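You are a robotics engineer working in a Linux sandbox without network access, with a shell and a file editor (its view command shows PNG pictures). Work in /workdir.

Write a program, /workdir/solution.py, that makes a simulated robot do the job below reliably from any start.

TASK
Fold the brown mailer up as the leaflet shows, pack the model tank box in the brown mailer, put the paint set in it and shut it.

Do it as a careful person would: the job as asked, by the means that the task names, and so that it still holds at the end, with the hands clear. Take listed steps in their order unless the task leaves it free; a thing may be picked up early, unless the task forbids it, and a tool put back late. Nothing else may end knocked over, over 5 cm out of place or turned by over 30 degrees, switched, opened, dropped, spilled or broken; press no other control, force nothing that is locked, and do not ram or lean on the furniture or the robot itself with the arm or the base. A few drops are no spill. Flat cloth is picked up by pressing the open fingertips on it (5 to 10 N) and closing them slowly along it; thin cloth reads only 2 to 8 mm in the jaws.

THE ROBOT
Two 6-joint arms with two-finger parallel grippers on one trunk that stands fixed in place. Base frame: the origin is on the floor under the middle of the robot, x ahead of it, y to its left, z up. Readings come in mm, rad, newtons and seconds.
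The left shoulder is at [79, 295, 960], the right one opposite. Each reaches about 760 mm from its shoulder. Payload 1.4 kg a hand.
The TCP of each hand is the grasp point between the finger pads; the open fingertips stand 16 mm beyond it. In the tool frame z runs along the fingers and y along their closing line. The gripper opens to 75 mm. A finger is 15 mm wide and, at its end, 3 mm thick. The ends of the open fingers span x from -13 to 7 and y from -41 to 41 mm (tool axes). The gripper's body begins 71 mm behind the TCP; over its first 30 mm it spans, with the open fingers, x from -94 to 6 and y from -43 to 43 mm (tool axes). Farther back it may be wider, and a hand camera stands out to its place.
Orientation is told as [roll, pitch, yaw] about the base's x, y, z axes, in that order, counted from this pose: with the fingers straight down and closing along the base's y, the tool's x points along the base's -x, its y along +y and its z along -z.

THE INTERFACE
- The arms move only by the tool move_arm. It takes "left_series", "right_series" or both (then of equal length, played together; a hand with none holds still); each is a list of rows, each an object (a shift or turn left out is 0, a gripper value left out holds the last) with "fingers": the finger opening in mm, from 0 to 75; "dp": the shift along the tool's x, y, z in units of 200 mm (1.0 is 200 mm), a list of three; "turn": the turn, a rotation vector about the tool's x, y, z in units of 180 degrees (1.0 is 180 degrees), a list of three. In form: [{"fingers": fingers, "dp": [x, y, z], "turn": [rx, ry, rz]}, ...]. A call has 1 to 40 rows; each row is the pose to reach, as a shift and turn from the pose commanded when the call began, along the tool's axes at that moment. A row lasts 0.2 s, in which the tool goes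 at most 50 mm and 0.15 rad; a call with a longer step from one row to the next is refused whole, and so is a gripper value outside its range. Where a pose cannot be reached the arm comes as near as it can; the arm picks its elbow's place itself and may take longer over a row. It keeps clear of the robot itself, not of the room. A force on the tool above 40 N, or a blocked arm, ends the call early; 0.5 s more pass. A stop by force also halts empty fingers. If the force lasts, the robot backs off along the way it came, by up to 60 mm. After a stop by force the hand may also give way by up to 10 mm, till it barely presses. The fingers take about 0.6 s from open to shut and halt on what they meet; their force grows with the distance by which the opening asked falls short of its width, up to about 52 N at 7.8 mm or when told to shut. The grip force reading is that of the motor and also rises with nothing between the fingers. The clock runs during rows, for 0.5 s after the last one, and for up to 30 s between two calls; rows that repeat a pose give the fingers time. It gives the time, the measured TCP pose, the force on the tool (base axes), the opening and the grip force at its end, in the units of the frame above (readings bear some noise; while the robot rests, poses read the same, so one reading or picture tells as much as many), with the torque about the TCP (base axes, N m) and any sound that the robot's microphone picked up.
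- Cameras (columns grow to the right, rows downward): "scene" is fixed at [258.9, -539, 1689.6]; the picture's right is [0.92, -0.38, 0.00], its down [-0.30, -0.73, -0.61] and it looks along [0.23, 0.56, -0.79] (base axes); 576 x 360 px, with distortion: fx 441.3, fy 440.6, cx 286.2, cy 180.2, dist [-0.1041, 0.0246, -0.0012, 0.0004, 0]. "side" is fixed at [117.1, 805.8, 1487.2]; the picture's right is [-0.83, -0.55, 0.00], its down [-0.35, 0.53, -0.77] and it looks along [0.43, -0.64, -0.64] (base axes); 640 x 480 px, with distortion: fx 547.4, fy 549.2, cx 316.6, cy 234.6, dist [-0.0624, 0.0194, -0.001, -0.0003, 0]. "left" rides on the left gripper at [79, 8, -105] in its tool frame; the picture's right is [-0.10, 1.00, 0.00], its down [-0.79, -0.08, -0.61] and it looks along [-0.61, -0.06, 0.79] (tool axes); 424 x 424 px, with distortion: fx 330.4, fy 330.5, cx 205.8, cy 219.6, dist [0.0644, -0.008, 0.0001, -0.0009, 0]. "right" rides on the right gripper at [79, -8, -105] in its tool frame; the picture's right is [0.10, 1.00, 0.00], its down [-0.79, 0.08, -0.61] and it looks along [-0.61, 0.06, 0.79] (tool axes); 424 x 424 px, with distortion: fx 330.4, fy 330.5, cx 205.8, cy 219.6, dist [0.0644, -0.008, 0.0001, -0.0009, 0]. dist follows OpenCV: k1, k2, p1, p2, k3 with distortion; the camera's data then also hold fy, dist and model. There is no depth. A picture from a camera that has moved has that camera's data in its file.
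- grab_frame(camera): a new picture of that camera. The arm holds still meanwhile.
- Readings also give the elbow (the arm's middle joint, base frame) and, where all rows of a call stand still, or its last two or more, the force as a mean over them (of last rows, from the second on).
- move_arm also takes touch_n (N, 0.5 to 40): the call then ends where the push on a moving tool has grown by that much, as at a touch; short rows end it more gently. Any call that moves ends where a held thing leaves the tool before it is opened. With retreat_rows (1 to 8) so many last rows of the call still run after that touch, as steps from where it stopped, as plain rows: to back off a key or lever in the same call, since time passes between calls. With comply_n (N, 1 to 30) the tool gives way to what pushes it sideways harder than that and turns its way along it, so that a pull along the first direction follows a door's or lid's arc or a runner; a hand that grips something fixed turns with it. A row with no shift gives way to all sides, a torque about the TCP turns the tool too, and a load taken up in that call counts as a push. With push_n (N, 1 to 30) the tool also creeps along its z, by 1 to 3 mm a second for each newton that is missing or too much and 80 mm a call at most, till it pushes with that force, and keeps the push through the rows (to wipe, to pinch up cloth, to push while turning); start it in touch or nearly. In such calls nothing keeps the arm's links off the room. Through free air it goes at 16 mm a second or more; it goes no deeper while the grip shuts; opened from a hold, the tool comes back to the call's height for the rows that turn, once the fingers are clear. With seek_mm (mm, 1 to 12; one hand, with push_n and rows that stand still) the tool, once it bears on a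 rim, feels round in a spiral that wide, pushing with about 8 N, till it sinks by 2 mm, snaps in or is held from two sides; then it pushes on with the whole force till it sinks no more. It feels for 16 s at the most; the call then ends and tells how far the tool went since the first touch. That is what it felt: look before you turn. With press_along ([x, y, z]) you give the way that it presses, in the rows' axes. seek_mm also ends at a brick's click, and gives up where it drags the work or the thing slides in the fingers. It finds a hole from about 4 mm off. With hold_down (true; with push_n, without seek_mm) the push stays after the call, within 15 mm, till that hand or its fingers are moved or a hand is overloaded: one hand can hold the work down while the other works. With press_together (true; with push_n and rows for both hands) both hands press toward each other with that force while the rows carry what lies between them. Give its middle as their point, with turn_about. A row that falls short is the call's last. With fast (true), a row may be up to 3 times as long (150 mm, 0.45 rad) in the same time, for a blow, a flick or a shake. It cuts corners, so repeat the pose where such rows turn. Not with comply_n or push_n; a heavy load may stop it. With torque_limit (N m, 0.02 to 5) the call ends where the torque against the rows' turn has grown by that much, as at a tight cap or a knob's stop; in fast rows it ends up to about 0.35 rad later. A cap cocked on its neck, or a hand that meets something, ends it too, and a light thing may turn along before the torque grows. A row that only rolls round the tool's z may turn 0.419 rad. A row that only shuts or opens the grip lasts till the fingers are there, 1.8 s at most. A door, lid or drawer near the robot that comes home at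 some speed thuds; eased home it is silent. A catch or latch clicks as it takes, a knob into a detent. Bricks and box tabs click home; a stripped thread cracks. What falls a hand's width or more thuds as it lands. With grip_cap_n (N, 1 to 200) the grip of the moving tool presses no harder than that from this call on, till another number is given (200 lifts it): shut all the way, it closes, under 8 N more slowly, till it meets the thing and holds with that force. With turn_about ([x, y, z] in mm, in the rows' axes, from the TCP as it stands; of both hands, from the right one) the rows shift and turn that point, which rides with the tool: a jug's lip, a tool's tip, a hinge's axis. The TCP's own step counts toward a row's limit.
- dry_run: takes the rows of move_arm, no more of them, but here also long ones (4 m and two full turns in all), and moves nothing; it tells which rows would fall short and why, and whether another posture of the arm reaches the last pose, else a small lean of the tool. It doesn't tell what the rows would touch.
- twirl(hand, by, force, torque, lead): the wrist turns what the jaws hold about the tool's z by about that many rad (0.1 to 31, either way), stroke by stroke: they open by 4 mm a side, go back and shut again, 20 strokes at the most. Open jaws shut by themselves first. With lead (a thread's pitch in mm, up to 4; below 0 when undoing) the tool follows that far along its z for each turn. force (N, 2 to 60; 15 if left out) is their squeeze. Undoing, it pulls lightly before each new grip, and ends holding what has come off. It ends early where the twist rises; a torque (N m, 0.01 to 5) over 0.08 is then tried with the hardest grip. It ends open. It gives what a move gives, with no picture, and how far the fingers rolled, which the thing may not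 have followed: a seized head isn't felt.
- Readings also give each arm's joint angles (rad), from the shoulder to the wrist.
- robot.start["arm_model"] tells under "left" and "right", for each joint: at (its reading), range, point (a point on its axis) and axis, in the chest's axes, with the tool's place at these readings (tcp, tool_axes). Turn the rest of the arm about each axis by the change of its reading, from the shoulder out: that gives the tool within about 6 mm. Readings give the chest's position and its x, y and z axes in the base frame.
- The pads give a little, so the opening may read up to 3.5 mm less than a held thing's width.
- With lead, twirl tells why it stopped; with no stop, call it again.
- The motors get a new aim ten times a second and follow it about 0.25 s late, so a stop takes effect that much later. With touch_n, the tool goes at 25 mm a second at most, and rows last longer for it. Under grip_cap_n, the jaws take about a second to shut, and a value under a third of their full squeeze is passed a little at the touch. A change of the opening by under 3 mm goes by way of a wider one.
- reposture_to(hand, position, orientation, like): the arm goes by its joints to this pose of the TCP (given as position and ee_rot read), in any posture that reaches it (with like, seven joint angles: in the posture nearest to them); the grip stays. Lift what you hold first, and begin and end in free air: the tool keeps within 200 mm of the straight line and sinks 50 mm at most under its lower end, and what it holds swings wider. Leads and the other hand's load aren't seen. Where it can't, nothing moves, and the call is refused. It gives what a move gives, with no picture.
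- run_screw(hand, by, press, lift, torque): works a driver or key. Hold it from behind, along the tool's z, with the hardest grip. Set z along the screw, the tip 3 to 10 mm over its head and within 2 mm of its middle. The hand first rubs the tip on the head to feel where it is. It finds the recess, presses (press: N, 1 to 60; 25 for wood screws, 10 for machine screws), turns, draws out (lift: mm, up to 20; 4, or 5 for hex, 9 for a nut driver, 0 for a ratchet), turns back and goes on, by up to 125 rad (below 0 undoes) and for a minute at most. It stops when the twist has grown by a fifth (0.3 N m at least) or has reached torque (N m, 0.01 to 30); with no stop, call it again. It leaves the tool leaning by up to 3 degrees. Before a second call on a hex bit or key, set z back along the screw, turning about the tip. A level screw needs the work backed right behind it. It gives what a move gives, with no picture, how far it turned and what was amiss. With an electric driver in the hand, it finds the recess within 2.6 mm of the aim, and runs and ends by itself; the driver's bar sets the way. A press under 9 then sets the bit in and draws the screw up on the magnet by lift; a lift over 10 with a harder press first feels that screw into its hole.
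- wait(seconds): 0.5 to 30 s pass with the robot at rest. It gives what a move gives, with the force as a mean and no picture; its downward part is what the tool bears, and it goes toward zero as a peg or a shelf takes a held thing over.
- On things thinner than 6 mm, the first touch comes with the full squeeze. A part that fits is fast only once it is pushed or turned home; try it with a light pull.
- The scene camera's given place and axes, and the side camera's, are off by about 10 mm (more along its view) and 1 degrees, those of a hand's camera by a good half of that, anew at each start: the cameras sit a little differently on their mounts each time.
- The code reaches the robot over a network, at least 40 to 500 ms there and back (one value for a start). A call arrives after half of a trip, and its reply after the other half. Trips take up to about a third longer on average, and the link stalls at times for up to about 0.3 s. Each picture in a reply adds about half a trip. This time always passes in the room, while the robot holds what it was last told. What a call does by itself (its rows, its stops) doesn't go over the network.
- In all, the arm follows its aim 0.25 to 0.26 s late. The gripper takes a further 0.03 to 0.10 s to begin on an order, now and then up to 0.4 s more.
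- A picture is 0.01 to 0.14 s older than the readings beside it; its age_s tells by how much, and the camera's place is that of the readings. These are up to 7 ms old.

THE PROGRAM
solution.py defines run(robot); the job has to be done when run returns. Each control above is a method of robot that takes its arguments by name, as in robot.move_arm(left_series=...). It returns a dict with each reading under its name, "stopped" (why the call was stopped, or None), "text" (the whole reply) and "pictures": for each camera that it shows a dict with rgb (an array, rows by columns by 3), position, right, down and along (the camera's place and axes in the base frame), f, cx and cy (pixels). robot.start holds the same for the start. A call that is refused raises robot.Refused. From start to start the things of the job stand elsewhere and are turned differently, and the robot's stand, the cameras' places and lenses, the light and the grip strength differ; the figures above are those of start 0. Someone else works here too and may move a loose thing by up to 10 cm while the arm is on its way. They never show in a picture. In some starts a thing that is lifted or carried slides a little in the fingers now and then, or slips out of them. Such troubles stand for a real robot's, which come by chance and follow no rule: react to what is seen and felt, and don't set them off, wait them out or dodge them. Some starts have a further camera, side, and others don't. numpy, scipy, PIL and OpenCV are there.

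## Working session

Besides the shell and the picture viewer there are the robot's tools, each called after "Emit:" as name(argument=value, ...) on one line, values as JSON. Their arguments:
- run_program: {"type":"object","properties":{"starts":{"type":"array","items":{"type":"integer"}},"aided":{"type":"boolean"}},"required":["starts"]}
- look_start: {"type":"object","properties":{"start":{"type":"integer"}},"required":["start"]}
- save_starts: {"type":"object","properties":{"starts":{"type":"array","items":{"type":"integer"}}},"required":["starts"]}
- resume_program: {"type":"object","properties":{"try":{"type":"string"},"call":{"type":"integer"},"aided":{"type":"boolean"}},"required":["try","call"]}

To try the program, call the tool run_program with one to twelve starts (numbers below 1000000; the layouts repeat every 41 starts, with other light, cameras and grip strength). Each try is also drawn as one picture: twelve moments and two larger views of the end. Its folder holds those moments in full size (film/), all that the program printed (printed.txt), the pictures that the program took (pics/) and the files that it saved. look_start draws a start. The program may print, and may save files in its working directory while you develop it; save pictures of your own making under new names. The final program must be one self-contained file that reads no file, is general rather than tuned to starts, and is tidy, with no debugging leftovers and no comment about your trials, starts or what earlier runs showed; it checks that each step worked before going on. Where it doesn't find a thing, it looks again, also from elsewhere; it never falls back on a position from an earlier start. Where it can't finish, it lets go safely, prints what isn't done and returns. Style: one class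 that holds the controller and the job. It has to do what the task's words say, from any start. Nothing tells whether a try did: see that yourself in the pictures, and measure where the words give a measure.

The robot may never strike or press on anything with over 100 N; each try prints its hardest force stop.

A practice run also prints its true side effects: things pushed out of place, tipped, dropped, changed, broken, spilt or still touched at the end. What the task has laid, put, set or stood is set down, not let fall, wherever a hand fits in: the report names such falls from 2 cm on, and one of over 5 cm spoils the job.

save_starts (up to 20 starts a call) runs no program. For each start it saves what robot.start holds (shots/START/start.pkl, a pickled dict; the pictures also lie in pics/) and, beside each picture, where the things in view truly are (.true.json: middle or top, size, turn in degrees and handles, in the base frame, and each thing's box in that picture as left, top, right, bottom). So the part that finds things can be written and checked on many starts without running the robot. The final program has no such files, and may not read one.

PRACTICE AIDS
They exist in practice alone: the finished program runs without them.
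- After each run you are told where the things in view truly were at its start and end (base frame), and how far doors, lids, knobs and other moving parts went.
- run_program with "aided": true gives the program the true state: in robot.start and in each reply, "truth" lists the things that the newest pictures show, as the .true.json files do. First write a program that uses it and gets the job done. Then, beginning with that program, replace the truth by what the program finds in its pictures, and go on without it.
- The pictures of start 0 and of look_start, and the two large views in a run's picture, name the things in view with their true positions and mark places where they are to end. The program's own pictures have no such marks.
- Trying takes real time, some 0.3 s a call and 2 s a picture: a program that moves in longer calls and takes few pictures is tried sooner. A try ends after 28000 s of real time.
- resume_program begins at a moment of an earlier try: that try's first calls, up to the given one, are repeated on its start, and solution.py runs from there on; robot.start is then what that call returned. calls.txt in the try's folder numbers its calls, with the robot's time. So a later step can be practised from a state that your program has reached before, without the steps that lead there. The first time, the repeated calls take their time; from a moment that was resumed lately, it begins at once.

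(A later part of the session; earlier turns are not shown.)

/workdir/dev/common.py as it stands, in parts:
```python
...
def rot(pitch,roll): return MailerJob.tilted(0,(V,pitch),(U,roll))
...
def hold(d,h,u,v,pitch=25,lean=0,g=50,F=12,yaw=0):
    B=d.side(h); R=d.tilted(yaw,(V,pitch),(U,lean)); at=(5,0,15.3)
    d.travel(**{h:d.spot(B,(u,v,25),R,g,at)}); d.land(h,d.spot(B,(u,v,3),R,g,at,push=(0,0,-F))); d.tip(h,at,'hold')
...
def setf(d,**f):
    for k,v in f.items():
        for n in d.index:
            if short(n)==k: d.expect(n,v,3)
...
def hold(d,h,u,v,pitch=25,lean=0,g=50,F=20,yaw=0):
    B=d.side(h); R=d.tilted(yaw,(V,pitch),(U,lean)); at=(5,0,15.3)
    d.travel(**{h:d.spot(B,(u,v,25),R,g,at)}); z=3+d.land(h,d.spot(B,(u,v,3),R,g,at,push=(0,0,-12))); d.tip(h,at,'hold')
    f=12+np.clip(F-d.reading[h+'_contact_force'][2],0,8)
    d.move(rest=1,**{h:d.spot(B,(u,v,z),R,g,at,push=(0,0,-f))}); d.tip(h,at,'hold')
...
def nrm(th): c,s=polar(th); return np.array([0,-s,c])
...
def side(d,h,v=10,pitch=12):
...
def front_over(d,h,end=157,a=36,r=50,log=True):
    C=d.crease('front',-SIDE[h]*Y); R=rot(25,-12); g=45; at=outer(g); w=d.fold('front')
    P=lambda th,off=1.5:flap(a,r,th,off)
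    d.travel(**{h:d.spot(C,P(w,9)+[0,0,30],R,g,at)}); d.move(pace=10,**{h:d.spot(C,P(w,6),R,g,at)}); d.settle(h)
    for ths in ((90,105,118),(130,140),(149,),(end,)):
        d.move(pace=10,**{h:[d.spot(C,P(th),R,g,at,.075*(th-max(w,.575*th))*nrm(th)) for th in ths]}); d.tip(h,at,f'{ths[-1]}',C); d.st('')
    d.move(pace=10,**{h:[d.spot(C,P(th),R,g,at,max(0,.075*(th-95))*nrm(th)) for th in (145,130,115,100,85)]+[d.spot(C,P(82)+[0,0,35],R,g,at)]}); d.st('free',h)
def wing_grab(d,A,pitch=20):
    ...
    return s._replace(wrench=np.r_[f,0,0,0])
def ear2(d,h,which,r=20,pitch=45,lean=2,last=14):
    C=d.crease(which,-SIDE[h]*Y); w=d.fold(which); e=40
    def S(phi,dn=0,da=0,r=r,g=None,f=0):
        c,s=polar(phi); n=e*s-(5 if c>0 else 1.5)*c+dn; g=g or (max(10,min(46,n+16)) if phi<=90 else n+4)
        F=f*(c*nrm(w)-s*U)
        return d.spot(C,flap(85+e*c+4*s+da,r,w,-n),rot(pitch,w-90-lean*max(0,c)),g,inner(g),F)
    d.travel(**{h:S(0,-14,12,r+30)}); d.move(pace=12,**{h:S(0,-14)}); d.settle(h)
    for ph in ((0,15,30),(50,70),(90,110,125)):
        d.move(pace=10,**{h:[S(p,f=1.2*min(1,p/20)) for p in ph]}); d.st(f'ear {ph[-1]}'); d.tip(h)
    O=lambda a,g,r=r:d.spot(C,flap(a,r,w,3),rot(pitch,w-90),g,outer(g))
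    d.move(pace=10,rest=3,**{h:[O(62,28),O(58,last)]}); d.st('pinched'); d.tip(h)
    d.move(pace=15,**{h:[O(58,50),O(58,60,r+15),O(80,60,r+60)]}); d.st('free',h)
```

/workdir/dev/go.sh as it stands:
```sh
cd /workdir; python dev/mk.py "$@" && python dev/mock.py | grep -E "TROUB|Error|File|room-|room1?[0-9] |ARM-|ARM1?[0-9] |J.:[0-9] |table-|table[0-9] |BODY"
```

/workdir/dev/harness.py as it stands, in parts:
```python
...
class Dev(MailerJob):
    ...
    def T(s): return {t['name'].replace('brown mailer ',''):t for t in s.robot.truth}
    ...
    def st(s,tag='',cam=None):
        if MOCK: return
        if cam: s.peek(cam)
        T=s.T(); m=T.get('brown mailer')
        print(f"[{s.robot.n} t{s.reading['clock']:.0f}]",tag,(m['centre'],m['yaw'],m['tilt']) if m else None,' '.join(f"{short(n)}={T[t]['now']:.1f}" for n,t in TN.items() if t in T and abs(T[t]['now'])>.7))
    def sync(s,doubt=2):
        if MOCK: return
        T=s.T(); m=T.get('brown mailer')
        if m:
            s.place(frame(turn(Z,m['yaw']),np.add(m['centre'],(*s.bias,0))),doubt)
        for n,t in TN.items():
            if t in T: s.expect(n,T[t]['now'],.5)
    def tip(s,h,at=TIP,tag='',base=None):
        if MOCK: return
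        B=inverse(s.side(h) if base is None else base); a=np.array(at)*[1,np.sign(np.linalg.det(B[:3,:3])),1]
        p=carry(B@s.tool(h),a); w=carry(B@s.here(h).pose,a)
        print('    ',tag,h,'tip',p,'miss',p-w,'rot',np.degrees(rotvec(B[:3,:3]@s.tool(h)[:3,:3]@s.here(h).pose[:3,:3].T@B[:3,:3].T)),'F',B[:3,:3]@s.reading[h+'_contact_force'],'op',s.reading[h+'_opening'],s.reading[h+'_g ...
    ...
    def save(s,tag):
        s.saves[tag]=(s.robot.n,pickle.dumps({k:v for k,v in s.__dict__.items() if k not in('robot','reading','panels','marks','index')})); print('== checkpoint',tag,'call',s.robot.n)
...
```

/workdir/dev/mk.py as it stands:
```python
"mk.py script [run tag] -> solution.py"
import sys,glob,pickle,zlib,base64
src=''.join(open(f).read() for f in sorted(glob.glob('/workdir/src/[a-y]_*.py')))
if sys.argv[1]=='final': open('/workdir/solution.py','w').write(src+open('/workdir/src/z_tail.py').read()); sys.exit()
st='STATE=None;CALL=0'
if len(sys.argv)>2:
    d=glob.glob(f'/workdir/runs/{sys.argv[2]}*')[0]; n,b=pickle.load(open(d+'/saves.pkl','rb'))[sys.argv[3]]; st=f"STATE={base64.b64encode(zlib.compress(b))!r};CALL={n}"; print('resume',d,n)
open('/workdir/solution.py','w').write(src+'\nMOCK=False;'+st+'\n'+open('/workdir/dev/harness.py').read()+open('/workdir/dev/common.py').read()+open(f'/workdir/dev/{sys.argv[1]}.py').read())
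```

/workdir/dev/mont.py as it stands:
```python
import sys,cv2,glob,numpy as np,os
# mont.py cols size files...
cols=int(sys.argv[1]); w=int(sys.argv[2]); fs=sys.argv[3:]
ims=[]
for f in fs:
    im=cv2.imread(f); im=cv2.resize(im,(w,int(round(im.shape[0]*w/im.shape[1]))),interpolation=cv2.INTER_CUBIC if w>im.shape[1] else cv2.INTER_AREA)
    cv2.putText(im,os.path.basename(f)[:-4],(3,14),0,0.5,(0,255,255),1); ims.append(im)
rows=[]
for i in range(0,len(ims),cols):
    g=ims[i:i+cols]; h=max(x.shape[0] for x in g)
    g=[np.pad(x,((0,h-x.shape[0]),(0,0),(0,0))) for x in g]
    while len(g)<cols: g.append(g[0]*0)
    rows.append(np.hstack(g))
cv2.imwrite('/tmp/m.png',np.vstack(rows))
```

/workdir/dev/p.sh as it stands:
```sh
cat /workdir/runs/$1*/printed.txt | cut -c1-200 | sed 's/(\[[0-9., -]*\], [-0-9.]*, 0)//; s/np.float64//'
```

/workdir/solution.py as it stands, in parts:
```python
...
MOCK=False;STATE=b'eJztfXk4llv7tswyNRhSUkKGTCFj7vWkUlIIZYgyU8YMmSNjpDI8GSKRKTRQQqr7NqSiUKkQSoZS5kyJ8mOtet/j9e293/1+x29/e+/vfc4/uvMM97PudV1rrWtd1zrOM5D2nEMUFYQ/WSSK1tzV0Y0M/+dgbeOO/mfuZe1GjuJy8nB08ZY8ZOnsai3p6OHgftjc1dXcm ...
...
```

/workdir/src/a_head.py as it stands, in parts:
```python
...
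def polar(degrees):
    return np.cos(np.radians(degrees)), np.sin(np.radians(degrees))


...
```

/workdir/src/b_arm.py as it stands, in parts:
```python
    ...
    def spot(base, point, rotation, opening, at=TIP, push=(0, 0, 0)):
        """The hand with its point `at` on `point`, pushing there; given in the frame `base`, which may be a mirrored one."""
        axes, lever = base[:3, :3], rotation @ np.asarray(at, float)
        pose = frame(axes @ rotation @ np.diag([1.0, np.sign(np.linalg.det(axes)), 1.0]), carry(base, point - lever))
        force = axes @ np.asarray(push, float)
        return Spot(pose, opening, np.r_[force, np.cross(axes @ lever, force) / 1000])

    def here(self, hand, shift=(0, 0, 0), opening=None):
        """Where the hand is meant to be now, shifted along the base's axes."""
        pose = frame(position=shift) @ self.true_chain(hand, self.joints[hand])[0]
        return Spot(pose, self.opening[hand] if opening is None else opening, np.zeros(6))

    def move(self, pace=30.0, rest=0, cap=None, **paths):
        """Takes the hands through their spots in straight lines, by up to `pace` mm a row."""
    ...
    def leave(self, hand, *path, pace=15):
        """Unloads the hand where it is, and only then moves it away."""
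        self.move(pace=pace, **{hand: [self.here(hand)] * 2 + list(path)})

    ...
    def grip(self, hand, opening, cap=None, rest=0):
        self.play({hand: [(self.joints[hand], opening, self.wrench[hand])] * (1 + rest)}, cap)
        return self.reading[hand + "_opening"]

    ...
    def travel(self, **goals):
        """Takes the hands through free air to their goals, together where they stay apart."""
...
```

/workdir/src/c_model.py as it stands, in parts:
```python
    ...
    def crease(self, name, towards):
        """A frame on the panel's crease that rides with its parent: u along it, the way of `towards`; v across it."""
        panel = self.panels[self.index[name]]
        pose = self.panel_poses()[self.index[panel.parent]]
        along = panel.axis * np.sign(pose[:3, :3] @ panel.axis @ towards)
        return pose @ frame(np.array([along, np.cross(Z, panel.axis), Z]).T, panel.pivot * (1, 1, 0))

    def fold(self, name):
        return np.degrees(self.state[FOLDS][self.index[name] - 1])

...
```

Emit:
resume_program(try="047_start6", call=222, aided=true)

```text
start 6: the program ran to its end; ended at 367 s after 52 calls; force stops 0; side effects: mailer is still touched; picture: runs/048_start6/film.png
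truly, at the start (base frame, mm): brown mailer middle [359.0, -21.0, 751.0], turned -83.0 degrees; model tank box middle [369.0, 354.0, 760.0], turned -59.0 degrees; brown mailer inside top [363.0, -20.0, 753.0], turned -83.0 degrees; paint set middle [631.0, -86.0, 758.0], turned -169.0 degrees; brown mailer left wall top middle [342.0, 131.0, 751.0], turned to -0.0 degrees (shut 90.0, open 0.0); brown mailer right front ear middle [292.0, -137.0, 751.0], turned to -0.0 degrees (shut 90.0, open 0.0); brown mailer left inner wall middle [338.0, 164.0, 751.0], turned to -0.0 degrees (shut 90.0, open 0.0); brown mailer left outer wall middle [346.0, 97.0, 751.0], turned to 0.0 degrees (shut 90.0, open 0.0); brown mailer right outer wall middle [373.0, -139.0, 751.0], turned to 0.0 degrees (shut 90.0, open 0.0); brown mailer left front ear middle [267.0, 77.0, 751.0], turned to -0.0 degrees (shut 90.0, open 0.0); brown mailer front wall middle [278.0, -30.0, 751.0], turned to 0.0 degrees (shut 90.0, open 0.0); brown mailer right wall top middle [377.0, -173.0, 751.0], turned to -0.0 degrees (shut 90.0, open 0.0); brown mailer right inner wall middle [381.0, -206.0, 751.0], turned to -0.0 degrees (shut 90.0, open 0.0); brown mailer left back ear middle [427.0, 95.0, 751.0], turned to 0.0 degrees (shut 90.0, open 0.0); brown mailer right back ear middle [452.0, -119.0, 751.0], turned to 0.0 degrees (shut 90.0, open 0.0); brown mailer back wall middle [441.0, -12.0, 751.0], turned to -0.0 degrees (shut 90.0, open 0.0)
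truly, at the end (base frame, mm): brown mailer middle [405.0, -12.0, 751.0], turned -96.0 degrees; model tank box middle [369.0, 354.0, 760.0], turned -59.0 degrees; brown mailer inside top [409.0, -13.0, 753.0], turned -96.0 degrees; paint set middle [660.0, -132.0, 758.0], turned -156.0 degrees; brown mailer right inner wall middle [394.0, -112.0, 817.0], turned to 68.5 degrees (shut 90.0, open 0.0); brown mailer left outer wall middle [419.0, 106.0, 752.0], turned to 0.2 degrees (shut 90.0, open 0.0); brown mailer right wall top middle [391.0, -139.0, 802.0], turned to 37.3 degrees (shut 90.0, open 0.0); brown mailer left back ear middle [497.0, 85.0, 752.0], turned to 0.2 degrees (shut 90.0, open 0.0); brown mailer left front ear middle [359.0, 101.0, 780.0], turned to -5.6 degrees (shut 90.0, open 0.0); brown mailer right front ear middle [361.0, -97.0, 784.0], turned to 80.5 degrees (shut 90.0, open 0.0); brown mailer right outer wall middle [393.0, -120.0, 775.0], turned to 50.0 degrees (shut 90.0, open 0.0); brown mailer front wall middle [349.0, -6.0, 781.0], turned to 79.4 degrees (shut 90.0, open 0.0); brown mailer back wall middle [487.0, -22.0, 752.0], turned to 0.0 degrees (shut 90.0, open 0.0); brown mailer left wall top middle [422.0, 140.0, 752.0], turned to 0.4 degrees (shut 90.0, open 0.0); brown mailer left inner wall middle [426.0, 172.0, 755.0], turned to 5.5 degrees (shut 90.0, open 0.0); brown mailer right back ear middle [474.0, -128.0, 752.0], turned to 0.3 degrees (shut 90.0, open 0.0)
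truly, parts that move: brown mailer left wall top turns from 90 (shut) to 0 (open) degrees: -0 at the start, -0 to 0.5 on the way, 0.4 at the end; brown mailer right front ear turns from 90 (shut) to 0 (open) degrees: -0 at the start, -18 to 157.7 on the way, 80.5 at the end; brown mailer left inner wall turns from 90 (shut) to 0 (open) degrees: -0 at the start, -0 to 5.5 on the way, 5.5 at the end; brown mailer left outer wall turns from 90 (shut) to 0 (open) degrees: 0 at the start, 0 to 0.2 on the way, 0.2 at the end; brown mailer right outer wall turns from 90 (shut) to 0 (open) degrees: 0 at the start, 0 to 93.7 on the way, 50 at the end; brown mailer left front ear turns from 90 (shut) to 0 (open) degrees: -0 at the start, -18 to 0.1 on the way, -5.6 at the end; brown mailer front wall turns from 90 (shut) to 0 (open) degrees: 0 at the start, 0 to 143.5 on the way, 79.4 at the end; brown mailer right wall top turns from 90 (shut) to 0 (open) degrees: -0 at the start, -0.7 to 73.4 on the way, 37.3 at the end
, -13.0, 751.0], -96.0, 0) front=77.6 lfe=-5.6 li=5.5 rfe=97.4 ro=91.8 rt=9.2 ri=27.1
     (88, 40, 38) right tip [-10.3 -40.4  80.9] miss [-0.3  2.   1.5] rot [-0.   0.2  0.2] F [-2.3 -2.3  2.4] op 70.1 0.1
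[252 t350]  ([406.0, -13.0, 751.0], -96.0, 0) front=77.4 lfe=-5.6 li=5.5 rfe=107.0 ro=93.7 rt=28.4 ri=39.0
     (88, 55, 45) right tip [ -9.7 -44.8  63.9] miss [0.3 0.2 1.6] rot [-0.4  0.1  0. ] F [0.7 1.3 4.3] op 70.2 0.1
[254 t351]  ([406.0, -13.0, 751.0], -96.0, 0) front=77.4 lfe=-5.6 li=5.5 rfe=102.5 ro=92.9 rt=52.8 ri=41.3
     (88, 65, 60) right tip [-11.3 -44.5  46.7] miss [-1.3 -2.1  4.4] rot [-0.5  0.2 -0.1] F [4.7 4.  2.4] op 54.9 0.0
[256 t353]  ([406.0, -13.0, 751.0], -96.0, 0) front=77.7 lfe=-5.6 li=5.5 rfe=94.0 ro=89.0 rt=73.4 ri=44.5
     (90, 75, 72) right tip [-11.9 -33.9  32.2] miss [-1.9 -1.7  4.8] rot [-0.3  0.6  0.4] F [-2.  -0.9  3.3] op 32.1 1.3
[258 t354]  ([406.0, -13.0, 751.0], -96.0, 0) front=77.8 lfe=-5.6 li=5.5 rfe=92.9 ro=89.7 rt=69.9 ri=76.1
     (90, 85, 82) right tip [-13.  -21.6  26.7] miss [-3.  -3.4  7. ] rot [-0.4  0.6  0.3] F [-1.7 -1.3  5.7] op 20.5 2.9
[260 t356]  ([406.0, -13.0, 751.0], -96.0, 0) front=78.0 lfe=-5.6 li=5.5 rfe=91.9 ro=90.0 rt=66.9 ri=96.6
     pinch right tip [-12.9 -12.3  26.9] miss [-0.9 -3.3 -3.1] rot [-0.3  0.3  0.1] F [-1.6 -1.8 -3.3] op 10.4 7.6
[262 t358]  ([406.0, -13.0, 752.0], -96.0, 0) front=78.4 lfe=-5.6 li=5.5 rfe=90.4 ro=90.1 rt=64.2 ri=112.9
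== checkpoint p1 call 262
     push 5 right tip [-13.  -10.7  26.5] miss [-1.  -1.7 -3.5] rot [-0.1  0.3  0.2] F [-0.7 -1.3  1.4] op 8.7 20.6
[264 t359]  ([406.0, -13.0, 751.0], -96.0, 0) front=78.9 lfe=-5.6 li=5.5 rfe=89.7 ro=90.2 rt=62.6 ri=117.2
     push 10 right tip [-13.  -10.3  26.1] miss [-1.  -1.3 -3.9] rot [0.  0.3 0.1] F [-0.5 -1.8  6.9] op 8.7 20.4
[266 t360]  ([406.0, -13.0, 751.0], -96.0, 0) front=79.1 lfe=-5.6 li=5.5 rfe=89.8 ro=90.2 rt=62.5 ri=117.2
     push 15 right tip [-12.3  -9.7  25.3] miss [-0.3 -0.7 -4.7] rot [0.2 0.2 0.3] F [-0.6 -2.4 11.6] op 8.7 19.7
[268 t362]  ([406.0, -13.0, 751.0], -96.0, 0) front=79.3 lfe=-5.6 li=5.5 rfe=89.8 ro=90.2 rt=62.4 ri=117.3
[270 t363] eased ([406.0, -13.0, 751.0], -96.0, 0) front=79.4 lfe=-5.6 li=5.5 rfe=89.8 ro=90.3 rt=62.4 ri=117.3
[272 t365] open ([406.0, -13.0, 751.0], -96.0, 0) front=79.5 lfe=-5.6 li=5.5 rfe=89.3 ro=89.3 rt=56.3 ri=107.1
[274 t367] up ([405.0, -12.0, 751.0], -96.0, 0) front=79.4 lfe=-5.6 li=5.5 rfe=80.5 ro=50.0 rt=37.3 ri=68.5
== checkpoint p2 call 274
real s 131
```

```bash
cd /workdir; sh dev/p.sh 048 | sed 's/li=5.[45]//; s/lfe=-5..//' | head -32; ls runs/048*/pics | grep png | tr '\n' ' '; python dev/mont.py 4 400 $(ls runs/048*/pics/*right.png | tail -12)
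```

```text
resync right [ 0.9  1.5 -0.8]
[224 t312]   front=81.4   rfe=-5.6
     hold left tip [56.4  9.8  3.5] miss [ 1.3 -2.1 -1.3] rot [-0.3 -0.3  0.1] F [-1.1  1.2  6.9] op 50.0 0.0
[231 t325] ear 30  front=90.8   rfe=16.7 ri=12.2
      right tip [119.1 -58.1  22.3] miss [ 1.1 -2.9 -1.8] rot [-0.7 -0.3 -0. ] F [ 0.9 -2.2  2.9] op 31.7 0.1
[232 t326] ear 70  front=92.9   rfe=65.1 ri=12.2
      right tip [101.  -45.4  23.5] miss [ 2.3 -3.1 -2.8] rot [-0.9 -0.8 -0.2] F [ 2.7 -4.2  1.4] op 46.5 0.0
[233 t328] ear 125  front=74.3   rfe=131.0 ri=12.2
      right tip [ 62.  -43.   26.6] miss [ 0.3 -2.7 -0.3] rot [-0.3 -0.1  0.3] F [ 1.5 -0.3  1.3] op 37.4 0.2
[234 t330] pinched  front=77.9   rfe=157.7 ri=12.2
      right tip [ 56.6 -49.1  24.3] miss [ 2.3  2.  -0.9] rot [ 0.3 -0.3 -0.6] F [1.3 0.8 0.7] op 17.0 0.2
[236 t332] free  front=78.8   lw=11.3 rfe=80.5 ri=12.2
== checkpoint e1 call 236
     before right tip [-10.5 138.1   7.4] miss [-0.5  1.2 -0.1] rot [ 0.   0.1 -0.2] F [ 0.1 -1.7 -2. ] op 0.1 20.7
     under right tip [ -8.7 116.1   6.5] miss [ 1.3  1.2 -1. ] rot [ 0.  -0.2 -0.3] F [ 0.   1.8 -1. ] op 0.1 20.7
[242 t342] under  front=78.8   rfe=80.5 rt=1.2 ri=15.0
     (15, 6, (17.5)) right tip [ -8.4 102.   41.1] miss [1.6 0.9 1.1] rot [ 0.1 -0.  -0.2] F [-0.7  1.6 -1.3] op 0.1 21.0
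[244 t343]   front=78.8   rfe=80.5 ro=9.9 rt=6.7 ri=24.5
     (40, 11, (22.5)) right tip [-7.4 64.1 84.5] miss [ 2.6 -0.2 -1.3] rot [ 0.3 -0.2 -0.3] F [-1.7  1.1 -3.6] op 0.1 21.0
[246 t345]   front=78.8   rfe=80.5 ro=36.3 rt=9.8 ri=28.8
     (65, 16, (27.5)) right tip [ -9.4  17.7 101.9] miss [ 0.6  2.8 -1.9] rot [ 0.6 -0.1 -0.2] F [-0.2  1.9  0.8] op 0.1 20.7
[248 t347]   front=78.0   rfe=82.6 ro=66.8 rt=7.7 ri=25.6
     (86, 22, (33.5)) right tip [ -9.6 -24.1  94.8] miss [ 0.4  5.7 -1.3] rot [ 0.6  0.  -0. ] F [3.4 5.3 0.2] op 0.1 20.8
[250 t349]   front=77.6   rfe=97.4 ro=91.8 rt=9.2 ri=27.1
     (88, 40, 38) right tip [-10.3 -40.4  80.9] miss [-0.3  2.   1.5] rot [-0.   0.2  0.2] F [-2.3 -2.3  2.4] op 70.1 0.1
[252 t350]   front=77.4   rfe=107.0 ro=93.7 rt=28.4 ri=39.0
     (88, 55, 45) right tip [ -9.7 -44.8  63.9] miss [0.3 0.2 1.6] rot [-0.4  0.1  0. ] F [0.7 1.3 4.3] op 70.2 0.1
[254 t351]   front=77.4   rfe=102.5 ro=92.9 rt=52.8 ri=41.3
     (88, 65, 60) right tip [-11.3 -44.5  46.7] miss [-1.3 -2.1  4.4] rot [-0.5  0.2 -0.1] F [4.7 4.  2.4] op 54.9 0.0
[256 t353]   front=77.7   rfe=94.0 ro=89.0 rt=73.4 ri=44.5
     (90, 75, 72) right tip [-11.9 -33.9  32.2] miss [-1.9 -1.7  4.8] rot [-0.3  0.6  0.4] F [-2.  -0.9  3.3] op 32.1 1.3
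[258 t354]   front=77.8   rfe=92.9 ro=89.7 rt=69.9 ri=76.1
263_left.png 265_left.png 279_right.png 285_right.png 287_right.png 289_right.png 291_right.png 293_right.png 296_right.png 298_right.png 300_right.png 302_right.png 304_right.png 306_right.png 308_right.png 310_right.png 312_right.png 314_right.png 316_right.png 318_right.png 
```

View /tmp/m.png

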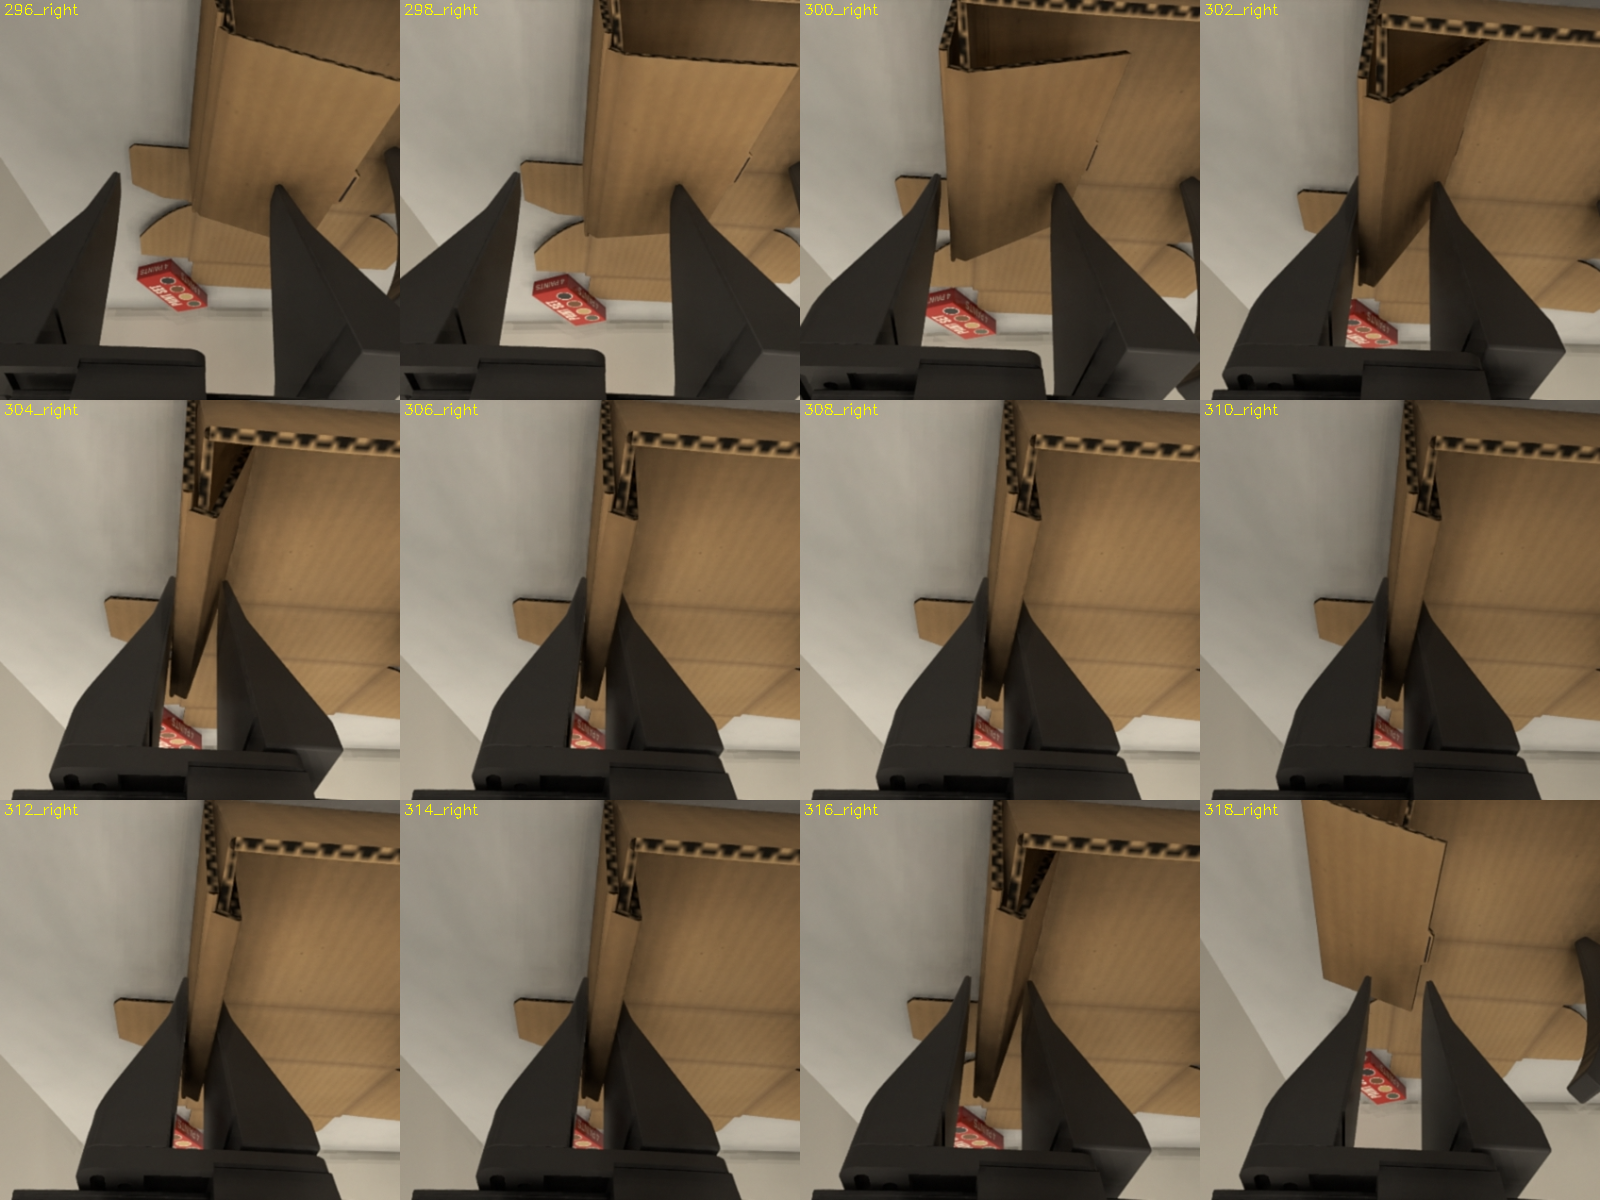

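```bash
cd /workdir
python - <<'E'
s=open('/workdir/dev/common.py').read()
s=s.replace("""    for ths in ((90,105,118),(130,140),(149,),(end,)):
        d.move(pace=10,**{h:[d.spot(C,P(th),R,g,at,.075*(th-max(w,.575*th))*nrm(th)) for th in ths]}); d.tip(h,at,f'{ths[-1]}',C); d.st('')
    d.move(pace=10,**{h:[d.spot(C,P(th),R,g,at,max(0,.075*(th-95))*nrm(th)) for th in (145,130,115,100,85)]""","""    ff=lambda th:.075*(th-max(w,.575*th))+max(0,th-136)*.5
    for ths in ((90,105,118,130),(137,144),(148,),(152,)):
        d.move(pace=10,**{h:[d.spot(C,P(th),R,g,at,ff(th)*nrm(th)) for th in ths]}); d.tip(h,at,f'{ths[-1]}',C); d.st('')
    f=ff(152)
    for k in range(4):
        if MOCK or d.T()['front wall']['now']>end-1.5: break
        f+=2.5; d.move(pace=10,**{h:d.spot(C,P(152),R,g,at,f*nrm(152))}); d.tip(h,at,f'ff {f:.1f}',C); d.st('')
    d.move(pace=10,**{h:[d.spot(C,P(th),R,g,at,max(0,.075*(th-95)+max(0,th-140)*.5)*nrm(th)) for th in (145,138,130,115,100,85)]""")
s=s.replace("d.travel(**{h:S(0,-14,12,r+30)}); d.move(pace=12,**{h:S(0,-14)})","n0=-12+45*polar(min(0,d.fold(f'{h} {which} ear')))[1]; d.travel(**{h:S(0,n0,12,r+30)}); d.move(pace=12,**{h:S(0,n0)})")
s=s.replace("rest=3,**{h:[O(62,28),O(58,last)]}","rest=4,**{h:[O(62,28),O(58,last)]}").replace("lean=2,last=14","lean=2,last=8")
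open('/workdir/dev/common.py','w').write(s)
E
cat > dev/s13.py <<'E'
def script(d):
    A,B='right','left'; h=A; d.st('',B); d.sync()
    if MOCK: setf(d,front=81,ri=12,rw=11)
    hold(d,B,58,30,pitch=35,g=24,F=10)
    front_over(d,A,154); d.sync()
    if MOCK: setf(d,front=88,rfe=-18)
    d.save('o2')
    ear2(d,A,'front'); d.sync()
    if MOCK: setf(d,rfe=94)
    d.save('e1')
    C,S,at=side(d,A)
    p=np.array([-12,-10,28.])
    for g in (16,13,11,9):
        d.move(pace=10,rest=3,**{h:S(p,90,g)}); d.tip(h,at(g),f'pinch {g}',C); d.st('',h)
    d.save('p1')
    d.grip(h,25,rest=2); d.st('open',h); d.leave(h,d.here(h,(0,0,70))); d.st('up',h); d.save('p2')
E
sh dev/go.sh s13 047 o1
```

```text
resume /workdir/runs/047_start6 222
```

Emit:
resume_program(try="047_start6", call=222, aided=true)

```text
start 6: the program ran to its end; ended at 381 s after 61 calls; force stops 0; side effects: mailer is still touched; picture: runs/049_start6/film.png
truly, at the start (base frame, mm): brown mailer middle [359.0, -21.0, 751.0], turned -83.0 degrees; model tank box middle [369.0, 354.0, 760.0], turned -59.0 degrees; brown mailer inside top [363.0, -20.0, 753.0], turned -83.0 degrees; paint set middle [631.0, -86.0, 758.0], turned -169.0 degrees; brown mailer left wall top middle [342.0, 131.0, 751.0], turned to -0.0 degrees (shut 90.0, open 0.0); brown mailer right front ear middle [292.0, -137.0, 751.0], turned to -0.0 degrees (shut 90.0, open 0.0); brown mailer left inner wall middle [338.0, 164.0, 751.0], turned to -0.0 degrees (shut 90.0, open 0.0); brown mailer left outer wall middle [346.0, 97.0, 751.0], turned to 0.0 degrees (shut 90.0, open 0.0); brown mailer right outer wall middle [373.0, -139.0, 751.0], turned to 0.0 degrees (shut 90.0, open 0.0); brown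 mailer left front ear middle [267.0, 77.0, 751.0], turned to -0.0 degrees (shut 90.0, open 0.0); brown mailer front wall middle [278.0, -30.0, 751.0], turned to 0.0 degrees (shut 90.0, open 0.0); brown mailer right wall top middle [377.0, -173.0, 751.0], turned to -0.0 degrees (shut 90.0, open 0.0); brown mailer right inner wall middle [381.0, -206.0, 751.0], turned to -0.0 degrees (shut 90.0, open 0.0); brown mailer left back ear middle [427.0, 95.0, 751.0], turned to 0.0 degrees (shut 90.0, open 0.0); brown mailer right back ear middle [452.0, -119.0, 751.0], turned to 0.0 degrees (shut 90.0, open 0.0); brown mailer back wall middle [441.0, -12.0, 751.0], turned to -0.0 degrees (shut 90.0, open 0.0)
truly, at the end (base frame, mm): brown mailer middle [405.0, -12.0, 751.0], turned -96.0 degrees; model tank box middle [369.0, 354.0, 760.0], turned -59.0 degrees; brown mailer inside top [409.0, -12.0, 753.0], turned -96.0 degrees; paint set middle [660.0, -132.0, 758.0], turned -156.0 degrees; brown mailer right inner wall middle [394.0, -112.0, 821.0], turned to 45.4 degrees (shut 90.0, open 0.0); brown mailer left outer wall middle [419.0, 106.0, 752.0], turned to 0.3 degrees (shut 90.0, open 0.0); brown mailer left back ear middle [498.0, 86.0, 752.0], turned to 0.8 degrees (shut 90.0, open 0.0); brown mailer right wall top middle [391.0, -137.0, 802.0], turned to 51.4 degrees (shut 90.0, open 0.0); brown mailer back wall middle [487.0, -21.0, 752.0], turned to 0.0 degrees (shut 90.0, open 0.0); brown mailer right front ear middle [364.0, -95.0, 783.0], turned to 82.6 degrees (shut 90.0, open 0.0); brown mailer right outer wall middle [393.0, -119.0, 775.0], turned to 50.3 degrees (shut 90.0, open 0.0); brown mailer left wall top middle [423.0, 140.0, 752.0], turned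 to 0.4 degrees (shut 90.0, open 0.0); brown mailer front wall middle [351.0, -6.0, 782.0], turned to 84.7 degrees (shut 90.0, open 0.0); brown mailer left front ear middle [353.0, 100.0, 779.0], turned to -28.7 degrees (shut 90.0, open 0.0); brown mailer left inner wall middle [426.0, 173.0, 755.0], turned to 5.5 degrees (shut 90.0, open 0.0); brown mailer right back ear middle [473.0, -128.0, 752.0], turned to 0.3 degrees (shut 90.0, open 0.0)
truly, parts that move: brown mailer left wall top turns from 90 (shut) to 0 (open) degrees: -0 at the start, -0 to 0.4 on the way, 0.4 at the end; brown mailer right front ear turns from 90 (shut) to 0 (open) degrees: -0 at the start, -49.7 to 162.6 on the way, 82.6 at the end; brown mailer left inner wall turns from 90 (shut) to 0 (open) degrees: -0 at the start, -0 to 5.5 on the way, 5.5 at the end; brown mailer left outer wall turns from 90 (shut) to 0 (open) degrees: 0 at the start, 0 to 0.9 on the way, 0.3 at the end; brown mailer right outer wall turns from 90 (shut) to 0 (open) degrees: 0 at the start, 0 to 90.8 on the way, 50.3 at the end; brown mailer left front ear turns from 90 (shut) to 0 (open) degrees: -0 at the start, -49.7 to -0 on the way, -28.7 at the end; brown mailer front wall turns from 90 (shut) to 0 (open) degrees: 0 at the start, 0 to 153.4 on the way, 84.7 at the end; brown mailer right wall top turns from 90 (shut) to 0 (open) degrees: -0 at the start, -0.7 to 94.7 on the way, 51.4 at the end
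0.3] F [2.4 3.3 1.2] op 0.0 0.0
[261 t363]  ([406.0, -13.0, 751.0], -96.0, 0) front=84.1 lfe=-28.7 li=5.5 rfe=90.6 ro=90.5 rt=11.3 ri=30.6
     (88, 40, 38) right tip [-10.1 -44.5  81.6] miss [-0.1 -2.1  2.2] rot [-0.3  0.4  0.4] F [-3.6 -2.9  2.2] op 69.5 0.0
[263 t364]  ([406.0, -12.0, 751.0], -96.0, 0) front=83.9 lfe=-28.7 li=5.5 rfe=95.2 ro=90.8 rt=33.5 ri=40.3
     (88, 55, 45) right tip [ -9.5 -47.7  65.3] miss [ 0.5 -2.7  3.1] rot [-0.5  0.1 -0. ] F [0.3 0.6 3.3] op 69.6 1.0
[265 t365]  ([406.0, -13.0, 751.0], -96.0, 0) front=83.9 lfe=-28.7 li=5.5 rfe=89.5 ro=90.0 rt=50.6 ri=44.0
     (88, 65, 60) right tip [-10.6 -45.6  46.7] miss [-0.6 -3.2  4.3] rot [-0.5  0.  -0.1] F [-0.5 -0.5  1.8] op 51.9 0.4
[267 t367]  ([406.0, -13.0, 751.0], -96.0, 0) front=83.9 lfe=-28.7 li=5.5 rfe=89.1 ro=88.0 rt=76.3 ri=42.0
     (90, 75, 72) right tip [-11.2 -33.4  31. ] miss [-1.2 -1.2  3.5] rot [0.1 0.4 0.4] F [3.  1.8 3.3] op 29.9 2.5
[269 t368]  ([406.0, -12.0, 751.0], -96.0, 0) front=84.4 lfe=-28.7 li=5.5 rfe=89.7 ro=90.2 rt=93.4 ri=54.1
     (90, 85, 82) right tip [-13.2 -22.4  23. ] miss [-3.2 -4.2  3.4] rot [-0.8  0.7  0.2] F [2.1 1.7 3.5] op 23.7 1.2
[271 t370]  ([406.0, -12.0, 751.0], -96.0, 0) front=84.7 lfe=-28.7 li=5.5 rfe=89.4 ro=89.7 rt=93.8 ri=67.6
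     pinch 16 right tip [-13.3 -19.   25.3] miss [-1.3 -9.  -2.7] rot [-2.   0.3 -0. ] F [-3.2 -2.8 -1.5] op 19.5 7.0
[273 t372]  ([405.0, -12.0, 752.0], -96.0, 0) front=84.7 lfe=-28.7 li=5.5 rfe=89.3 ro=88.9 rt=87.7 ri=77.1
     pinch 13 right tip [-13.  -17.8  24.9] miss [-1.  -7.8 -3. ] rot [-1.9  0.2 -0.1] F [-0.7 -0.2 -2.8] op 19.4 6.0
[275 t374]  ([405.0, -13.0, 752.0], -96.0, 0) front=84.7 lfe=-28.7 li=5.5 rfe=89.3 ro=88.9 rt=87.1 ri=78.0
     pinch 11 right tip [-13.  -17.9  26.8] miss [-1.  -7.9 -1.2] rot [-1.8  0.1  0. ] F [ 0.1 -0.3 -1.2] op 19.0 8.1
[277 t376]  ([405.0, -13.0, 753.0], -96.0, 1) front=84.7 lfe=-28.7 lbe=0.8 lo=0.9 li=5.5 rfe=89.3 ro=88.9 rt=85.6 ri=80.2
     pinch 9 right tip [-12.  -17.2  26.5] miss [-0.  -7.2 -1.4] rot [-1.7 -0.   0.2] F [ 2.3  1.5 -1.1] op 18.7 7.3
[279 t377]  ([405.0, -13.0, 753.0], -96.0, 1) front=84.7 lfe=-28.7 lbe=0.8 lo=0.9 li=5.5 rfe=89.3 ro=88.9 rt=85.2 ri=80.8
== checkpoint p1 call 279
[281 t379] open ([405.0, -12.0, 751.0], -96.0, 0) front=84.7 lfe=-28.7 lbe=0.8 li=5.5 rfe=89.2 ro=88.6 rt=82.7 ri=77.9
[283 t381] up ([405.0, -12.0, 751.0], -96.0, 0) front=84.7 lfe=-28.7 lbe=0.8 li=5.5 rfe=82.6 ro=50.4 rt=51.4 ri=45.4
== checkpoint p2 call 283
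real s 131
```

```bash
cd /workdir; sh dev/p.sh 049 | sed 's/li=5.[45]//; s/ri=12.[23]//; s/lw=11.3//' | head -48
```

```text
resync right [ 0.8  1.5 -0.9]
[224 t312]   front=81.4 lfe=-5.6  rfe=-5.6
     hold left tip [59.3 27.   2.7] miss [ 1.3 -3.  -2.1] rot [-0.2 -0.2  0.1] F [-1.1 -0.5  8.3] op 24.0 0.0
     130 right tip [ 35.7 -34.2  39.1] miss [-0.3 -3.2 -1.6] rot [-0.6  0.3 -0.3] F [1.4 4.4 1.3] op 45.1 0.5
[232 t324]   front=132.6 lfe=-5.6   rfe=-5.6
     144 right tip [ 35.4 -40.9  33.4] miss [-0.6 -1.4  1.3] rot [-0.4  0.2 -0.1] F [0.3 4.4 7.4] op 45.2 1.0
[233 t325]   front=142.0 lfe=-14.8   rfe=-14.8
     148 right tip [ 36.3 -42.5  30.3] miss [ 0.3 -0.9  1.1] rot [-0.2  0.   0.1] F [ 1.3  6.9 12.1] op 45.2 0.9
[234 t326]   front=144.9 lfe=-22.1   rfe=-22.1
     152 right tip [ 36.2 -44.4  27.9] miss [ 0.2 -0.9  1.6] rot [-0.3 -0.  -0.1] F [ 3.1  9.3 15.4] op 45.1 1.0
[235 t327]   front=148.2 lfe=-30.3   rfe=-30.3
     ff 15.3 right tip [ 36.2 -46.3  24.5] miss [ 0.2 -2.9 -1.8] rot [-0.3  0.  -0.2] F [ 0.9  8.3 14.5] op 45.2 1.6
[236 t328]   front=152.9 lfe=-47.8   rfe=-47.8
[238 t331] free  front=87.5 lfe=-28.7   rfe=-28.7
== checkpoint o2 call 238
[243 t339] ear 30  front=90.0 lfe=-28.7   rfe=29.3 
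      right tip [118.5 -52.6  22.7] miss [ 0.5  0.2 -1.7] rot [ 0.  -0.4  0.1] F [ 0.8 -1.7  2.2] op 31.4 0.1
[244 t341] ear 70  front=91.5 lfe=-28.7  rfe=72.4 
      right tip [ 98.9 -41.1  24. ] miss [ 0.1 -1.4 -1.2] rot [-0.  -0.1  0.1] F [ 2.9 -2.   1.3] op 45.8 0.0
[245 t343] ear 125  front=82.2 lfe=-28.7  rfe=132.4 
      right tip [ 61.1 -40.5  24.2] miss [-0.5 -2.7 -1.3] rot [-0.5 -0.1  0. ] F [ 2.2 -1.2  1. ] op 35.6 0.1
[246 t345] pinched  front=84.8 lfe=-28.7   rfe=162.6 
      right tip [ 55.5 -48.5  24.9] miss [ 1.2  3.  -0. ] rot [ 0.6 -0.2 -0.7] F [-0.7  1.9 -0.3] op 13.6 0.7
[248 t347] free  front=85.3 lfe=-28.7   rfe=82.6 
== checkpoint e1 call 248
     before right tip [ -9.2 136.6   6.8] miss [ 0.8 -0.3 -0.7] rot [ 0.1 -0.1  0. ] F [-0.  -0.8 -2.5] op 0.0 0.0
     under right tip [ -8.8 115.4   6.7] miss [ 1.2  0.5 -0.8] rot [ 0.2 -0.2 -0.3] F [-1.7  2.3 -1.3] op 0.0 0.2
[253 t356] under  front=85.3 lfe=-28.7   rt=1.7 ri=16.0
     (15, 6, (17.6)) right tip [ -9.4 101.7  39.3] miss [ 0.6  0.6 -0.7] rot [-0.  -0.3 -0.3] F [-1.6  2.5 -2. ] op 0.0 0.0
[255 t357]   front=85.3 lfe=-28.7  rfe=82.6 ro=8.7 rt=7.2 ri=25.7
     (40, 11, (22.6)) right tip [-8.5 66.  84.4] miss [ 1.5  1.6 -1.5] rot [ 0.3 -0.4 -0.3] F [ 0.6  2.3 -3.6] op 0.0 0.0
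[257 t359]   front=85.3 lfe=-28.7  rfe=82.6 ro=35.3 rt=10.1 ri=29.5
     (65, 16, (27.6)) right tip [ -9.4  16.2 103.4] miss [ 0.6  1.3 -0.4] rot [0.3 0.2 0.3] F [3.2 2.8 0.4] op 0.0 0.1
[259 t361]   front=84.4 lfe=-28.7  rfe=84.9 ro=64.8 rt=10.1 ri=29.9
     (86, 22, (33.6)) right tip [ -9.6 -25.9  95.9] miss [ 0.4  3.9 -0.2] rot [ 0.8  0.1 -0.3] F [2.4 3.3 1.2] op 0.0 0.0
[261 t363]   front=84.1 lfe=-28.7  rfe=90.6 ro=90.5 rt=11.3 ri=30.6
     (88, 40, 38) right tip [-10.1 -44.5  81.6] miss [-0.1 -2.1  2.2] rot [-0.3  0.4  0.4] F [-3.6 -2.9  2.2] op 69.5 0.0
[263 t364]   front=83.9 lfe=-28.7  rfe=95.2 ro=90.8 rt=33.5 ri=40.3
     (88, 55, 45) right tip [ -9.5 -47.7  65.3] miss [ 0.5 -2.7  3.1] rot [-0.5  0.1 -0. ] F [0.3 0.6 3.3] op 69.6 1.0
[265 t365]   front=83.9 lfe=-28.7  rfe=89.5 ro=90.0 rt=50.6 ri=44.0
     (88, 65, 60) right tip [-10.6 -45.6  46.7] miss [-0.6 -3.2  4.3] rot [-0.5  0.  -0.1] F [-0.5 -0.5  1.8] op 51.9 0.4
[267 t367]   front=83.9 lfe=-28.7  rfe=89.1 ro=88.0 rt=76.3 ri=42.0
     (90, 75, 72) right tip [-11.2 -33.4  31. ] miss [-1.2 -1.2  3.5] rot [0.1 0.4 0.4] F [3.  1.8 3.3] op 29.9 2.5
[269 t368]   front=84.4 lfe=-28.7  rfe=89.7 ro=90.2 rt=93.4 ri=54.1
     (90, 85, 82) right tip [-13.2 -22.4  23. ] miss [-3.2 -4.2  3.4] rot [-0.8  0.7  0.2] F [2.1 1.7 3.5] op 23.7 1.2
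[271 t370]   front=84.7 lfe=-28.7  rfe=89.4 ro=89.7 rt=93.8 ri=67.6
     pinch 16 right tip [-13.3 -19.   25.3] miss [-1.3 -9.  -2.7] rot [-2.   0.3 -0. ] F [-3.2 -2.8 -1.5] op 19.5 7.0
[273 t372]   front=84.7 lfe=-28.7  rfe=89.3 ro=88.9 rt=87.7 ri=77.1
```

```bash
cd /workdir
cat > dev/s14.py <<'E'
def script(d):
    A,B='right','left'; h=A; d.st('',h)
    C=d.crease(h+' outer',-X); at=lambda g:(2,g/2+2,15.3); S=lambda p,axis,g,f=(0,0,0),o=None:d.spot(C,p,rot(12,axis-90),g if o is None else o,at(g),f)
    p=np.array([-12,-10,28.])
    for g in (16,13,9):
        d.move(pace=10,rest=3,cap=200,**{h:S(p,90,9,o=g)}); d.tip(h,at(g),f'pinch {g}',C); d.st('',h)
    if MOCK or d.reading[h+'_opening']>12:
        for ax in (85,80,85,90):
            d.move(pace=10,rest=1,**{h:S(p,ax,9)}); d.tip(h,at(g),f'roll {ax}',C); d.st('',h)
    d.grip(h,13,rest=2); d.st('13',h)
    d.grip(h,30,rest=2); d.st('open',h); d.leave(h,d.here(h,(0,0,70))); d.st('up',h); d.save('p2')
E
sh dev/go.sh s14 049 p1
```

```text
resume /workdir/runs/049_start6 279
```

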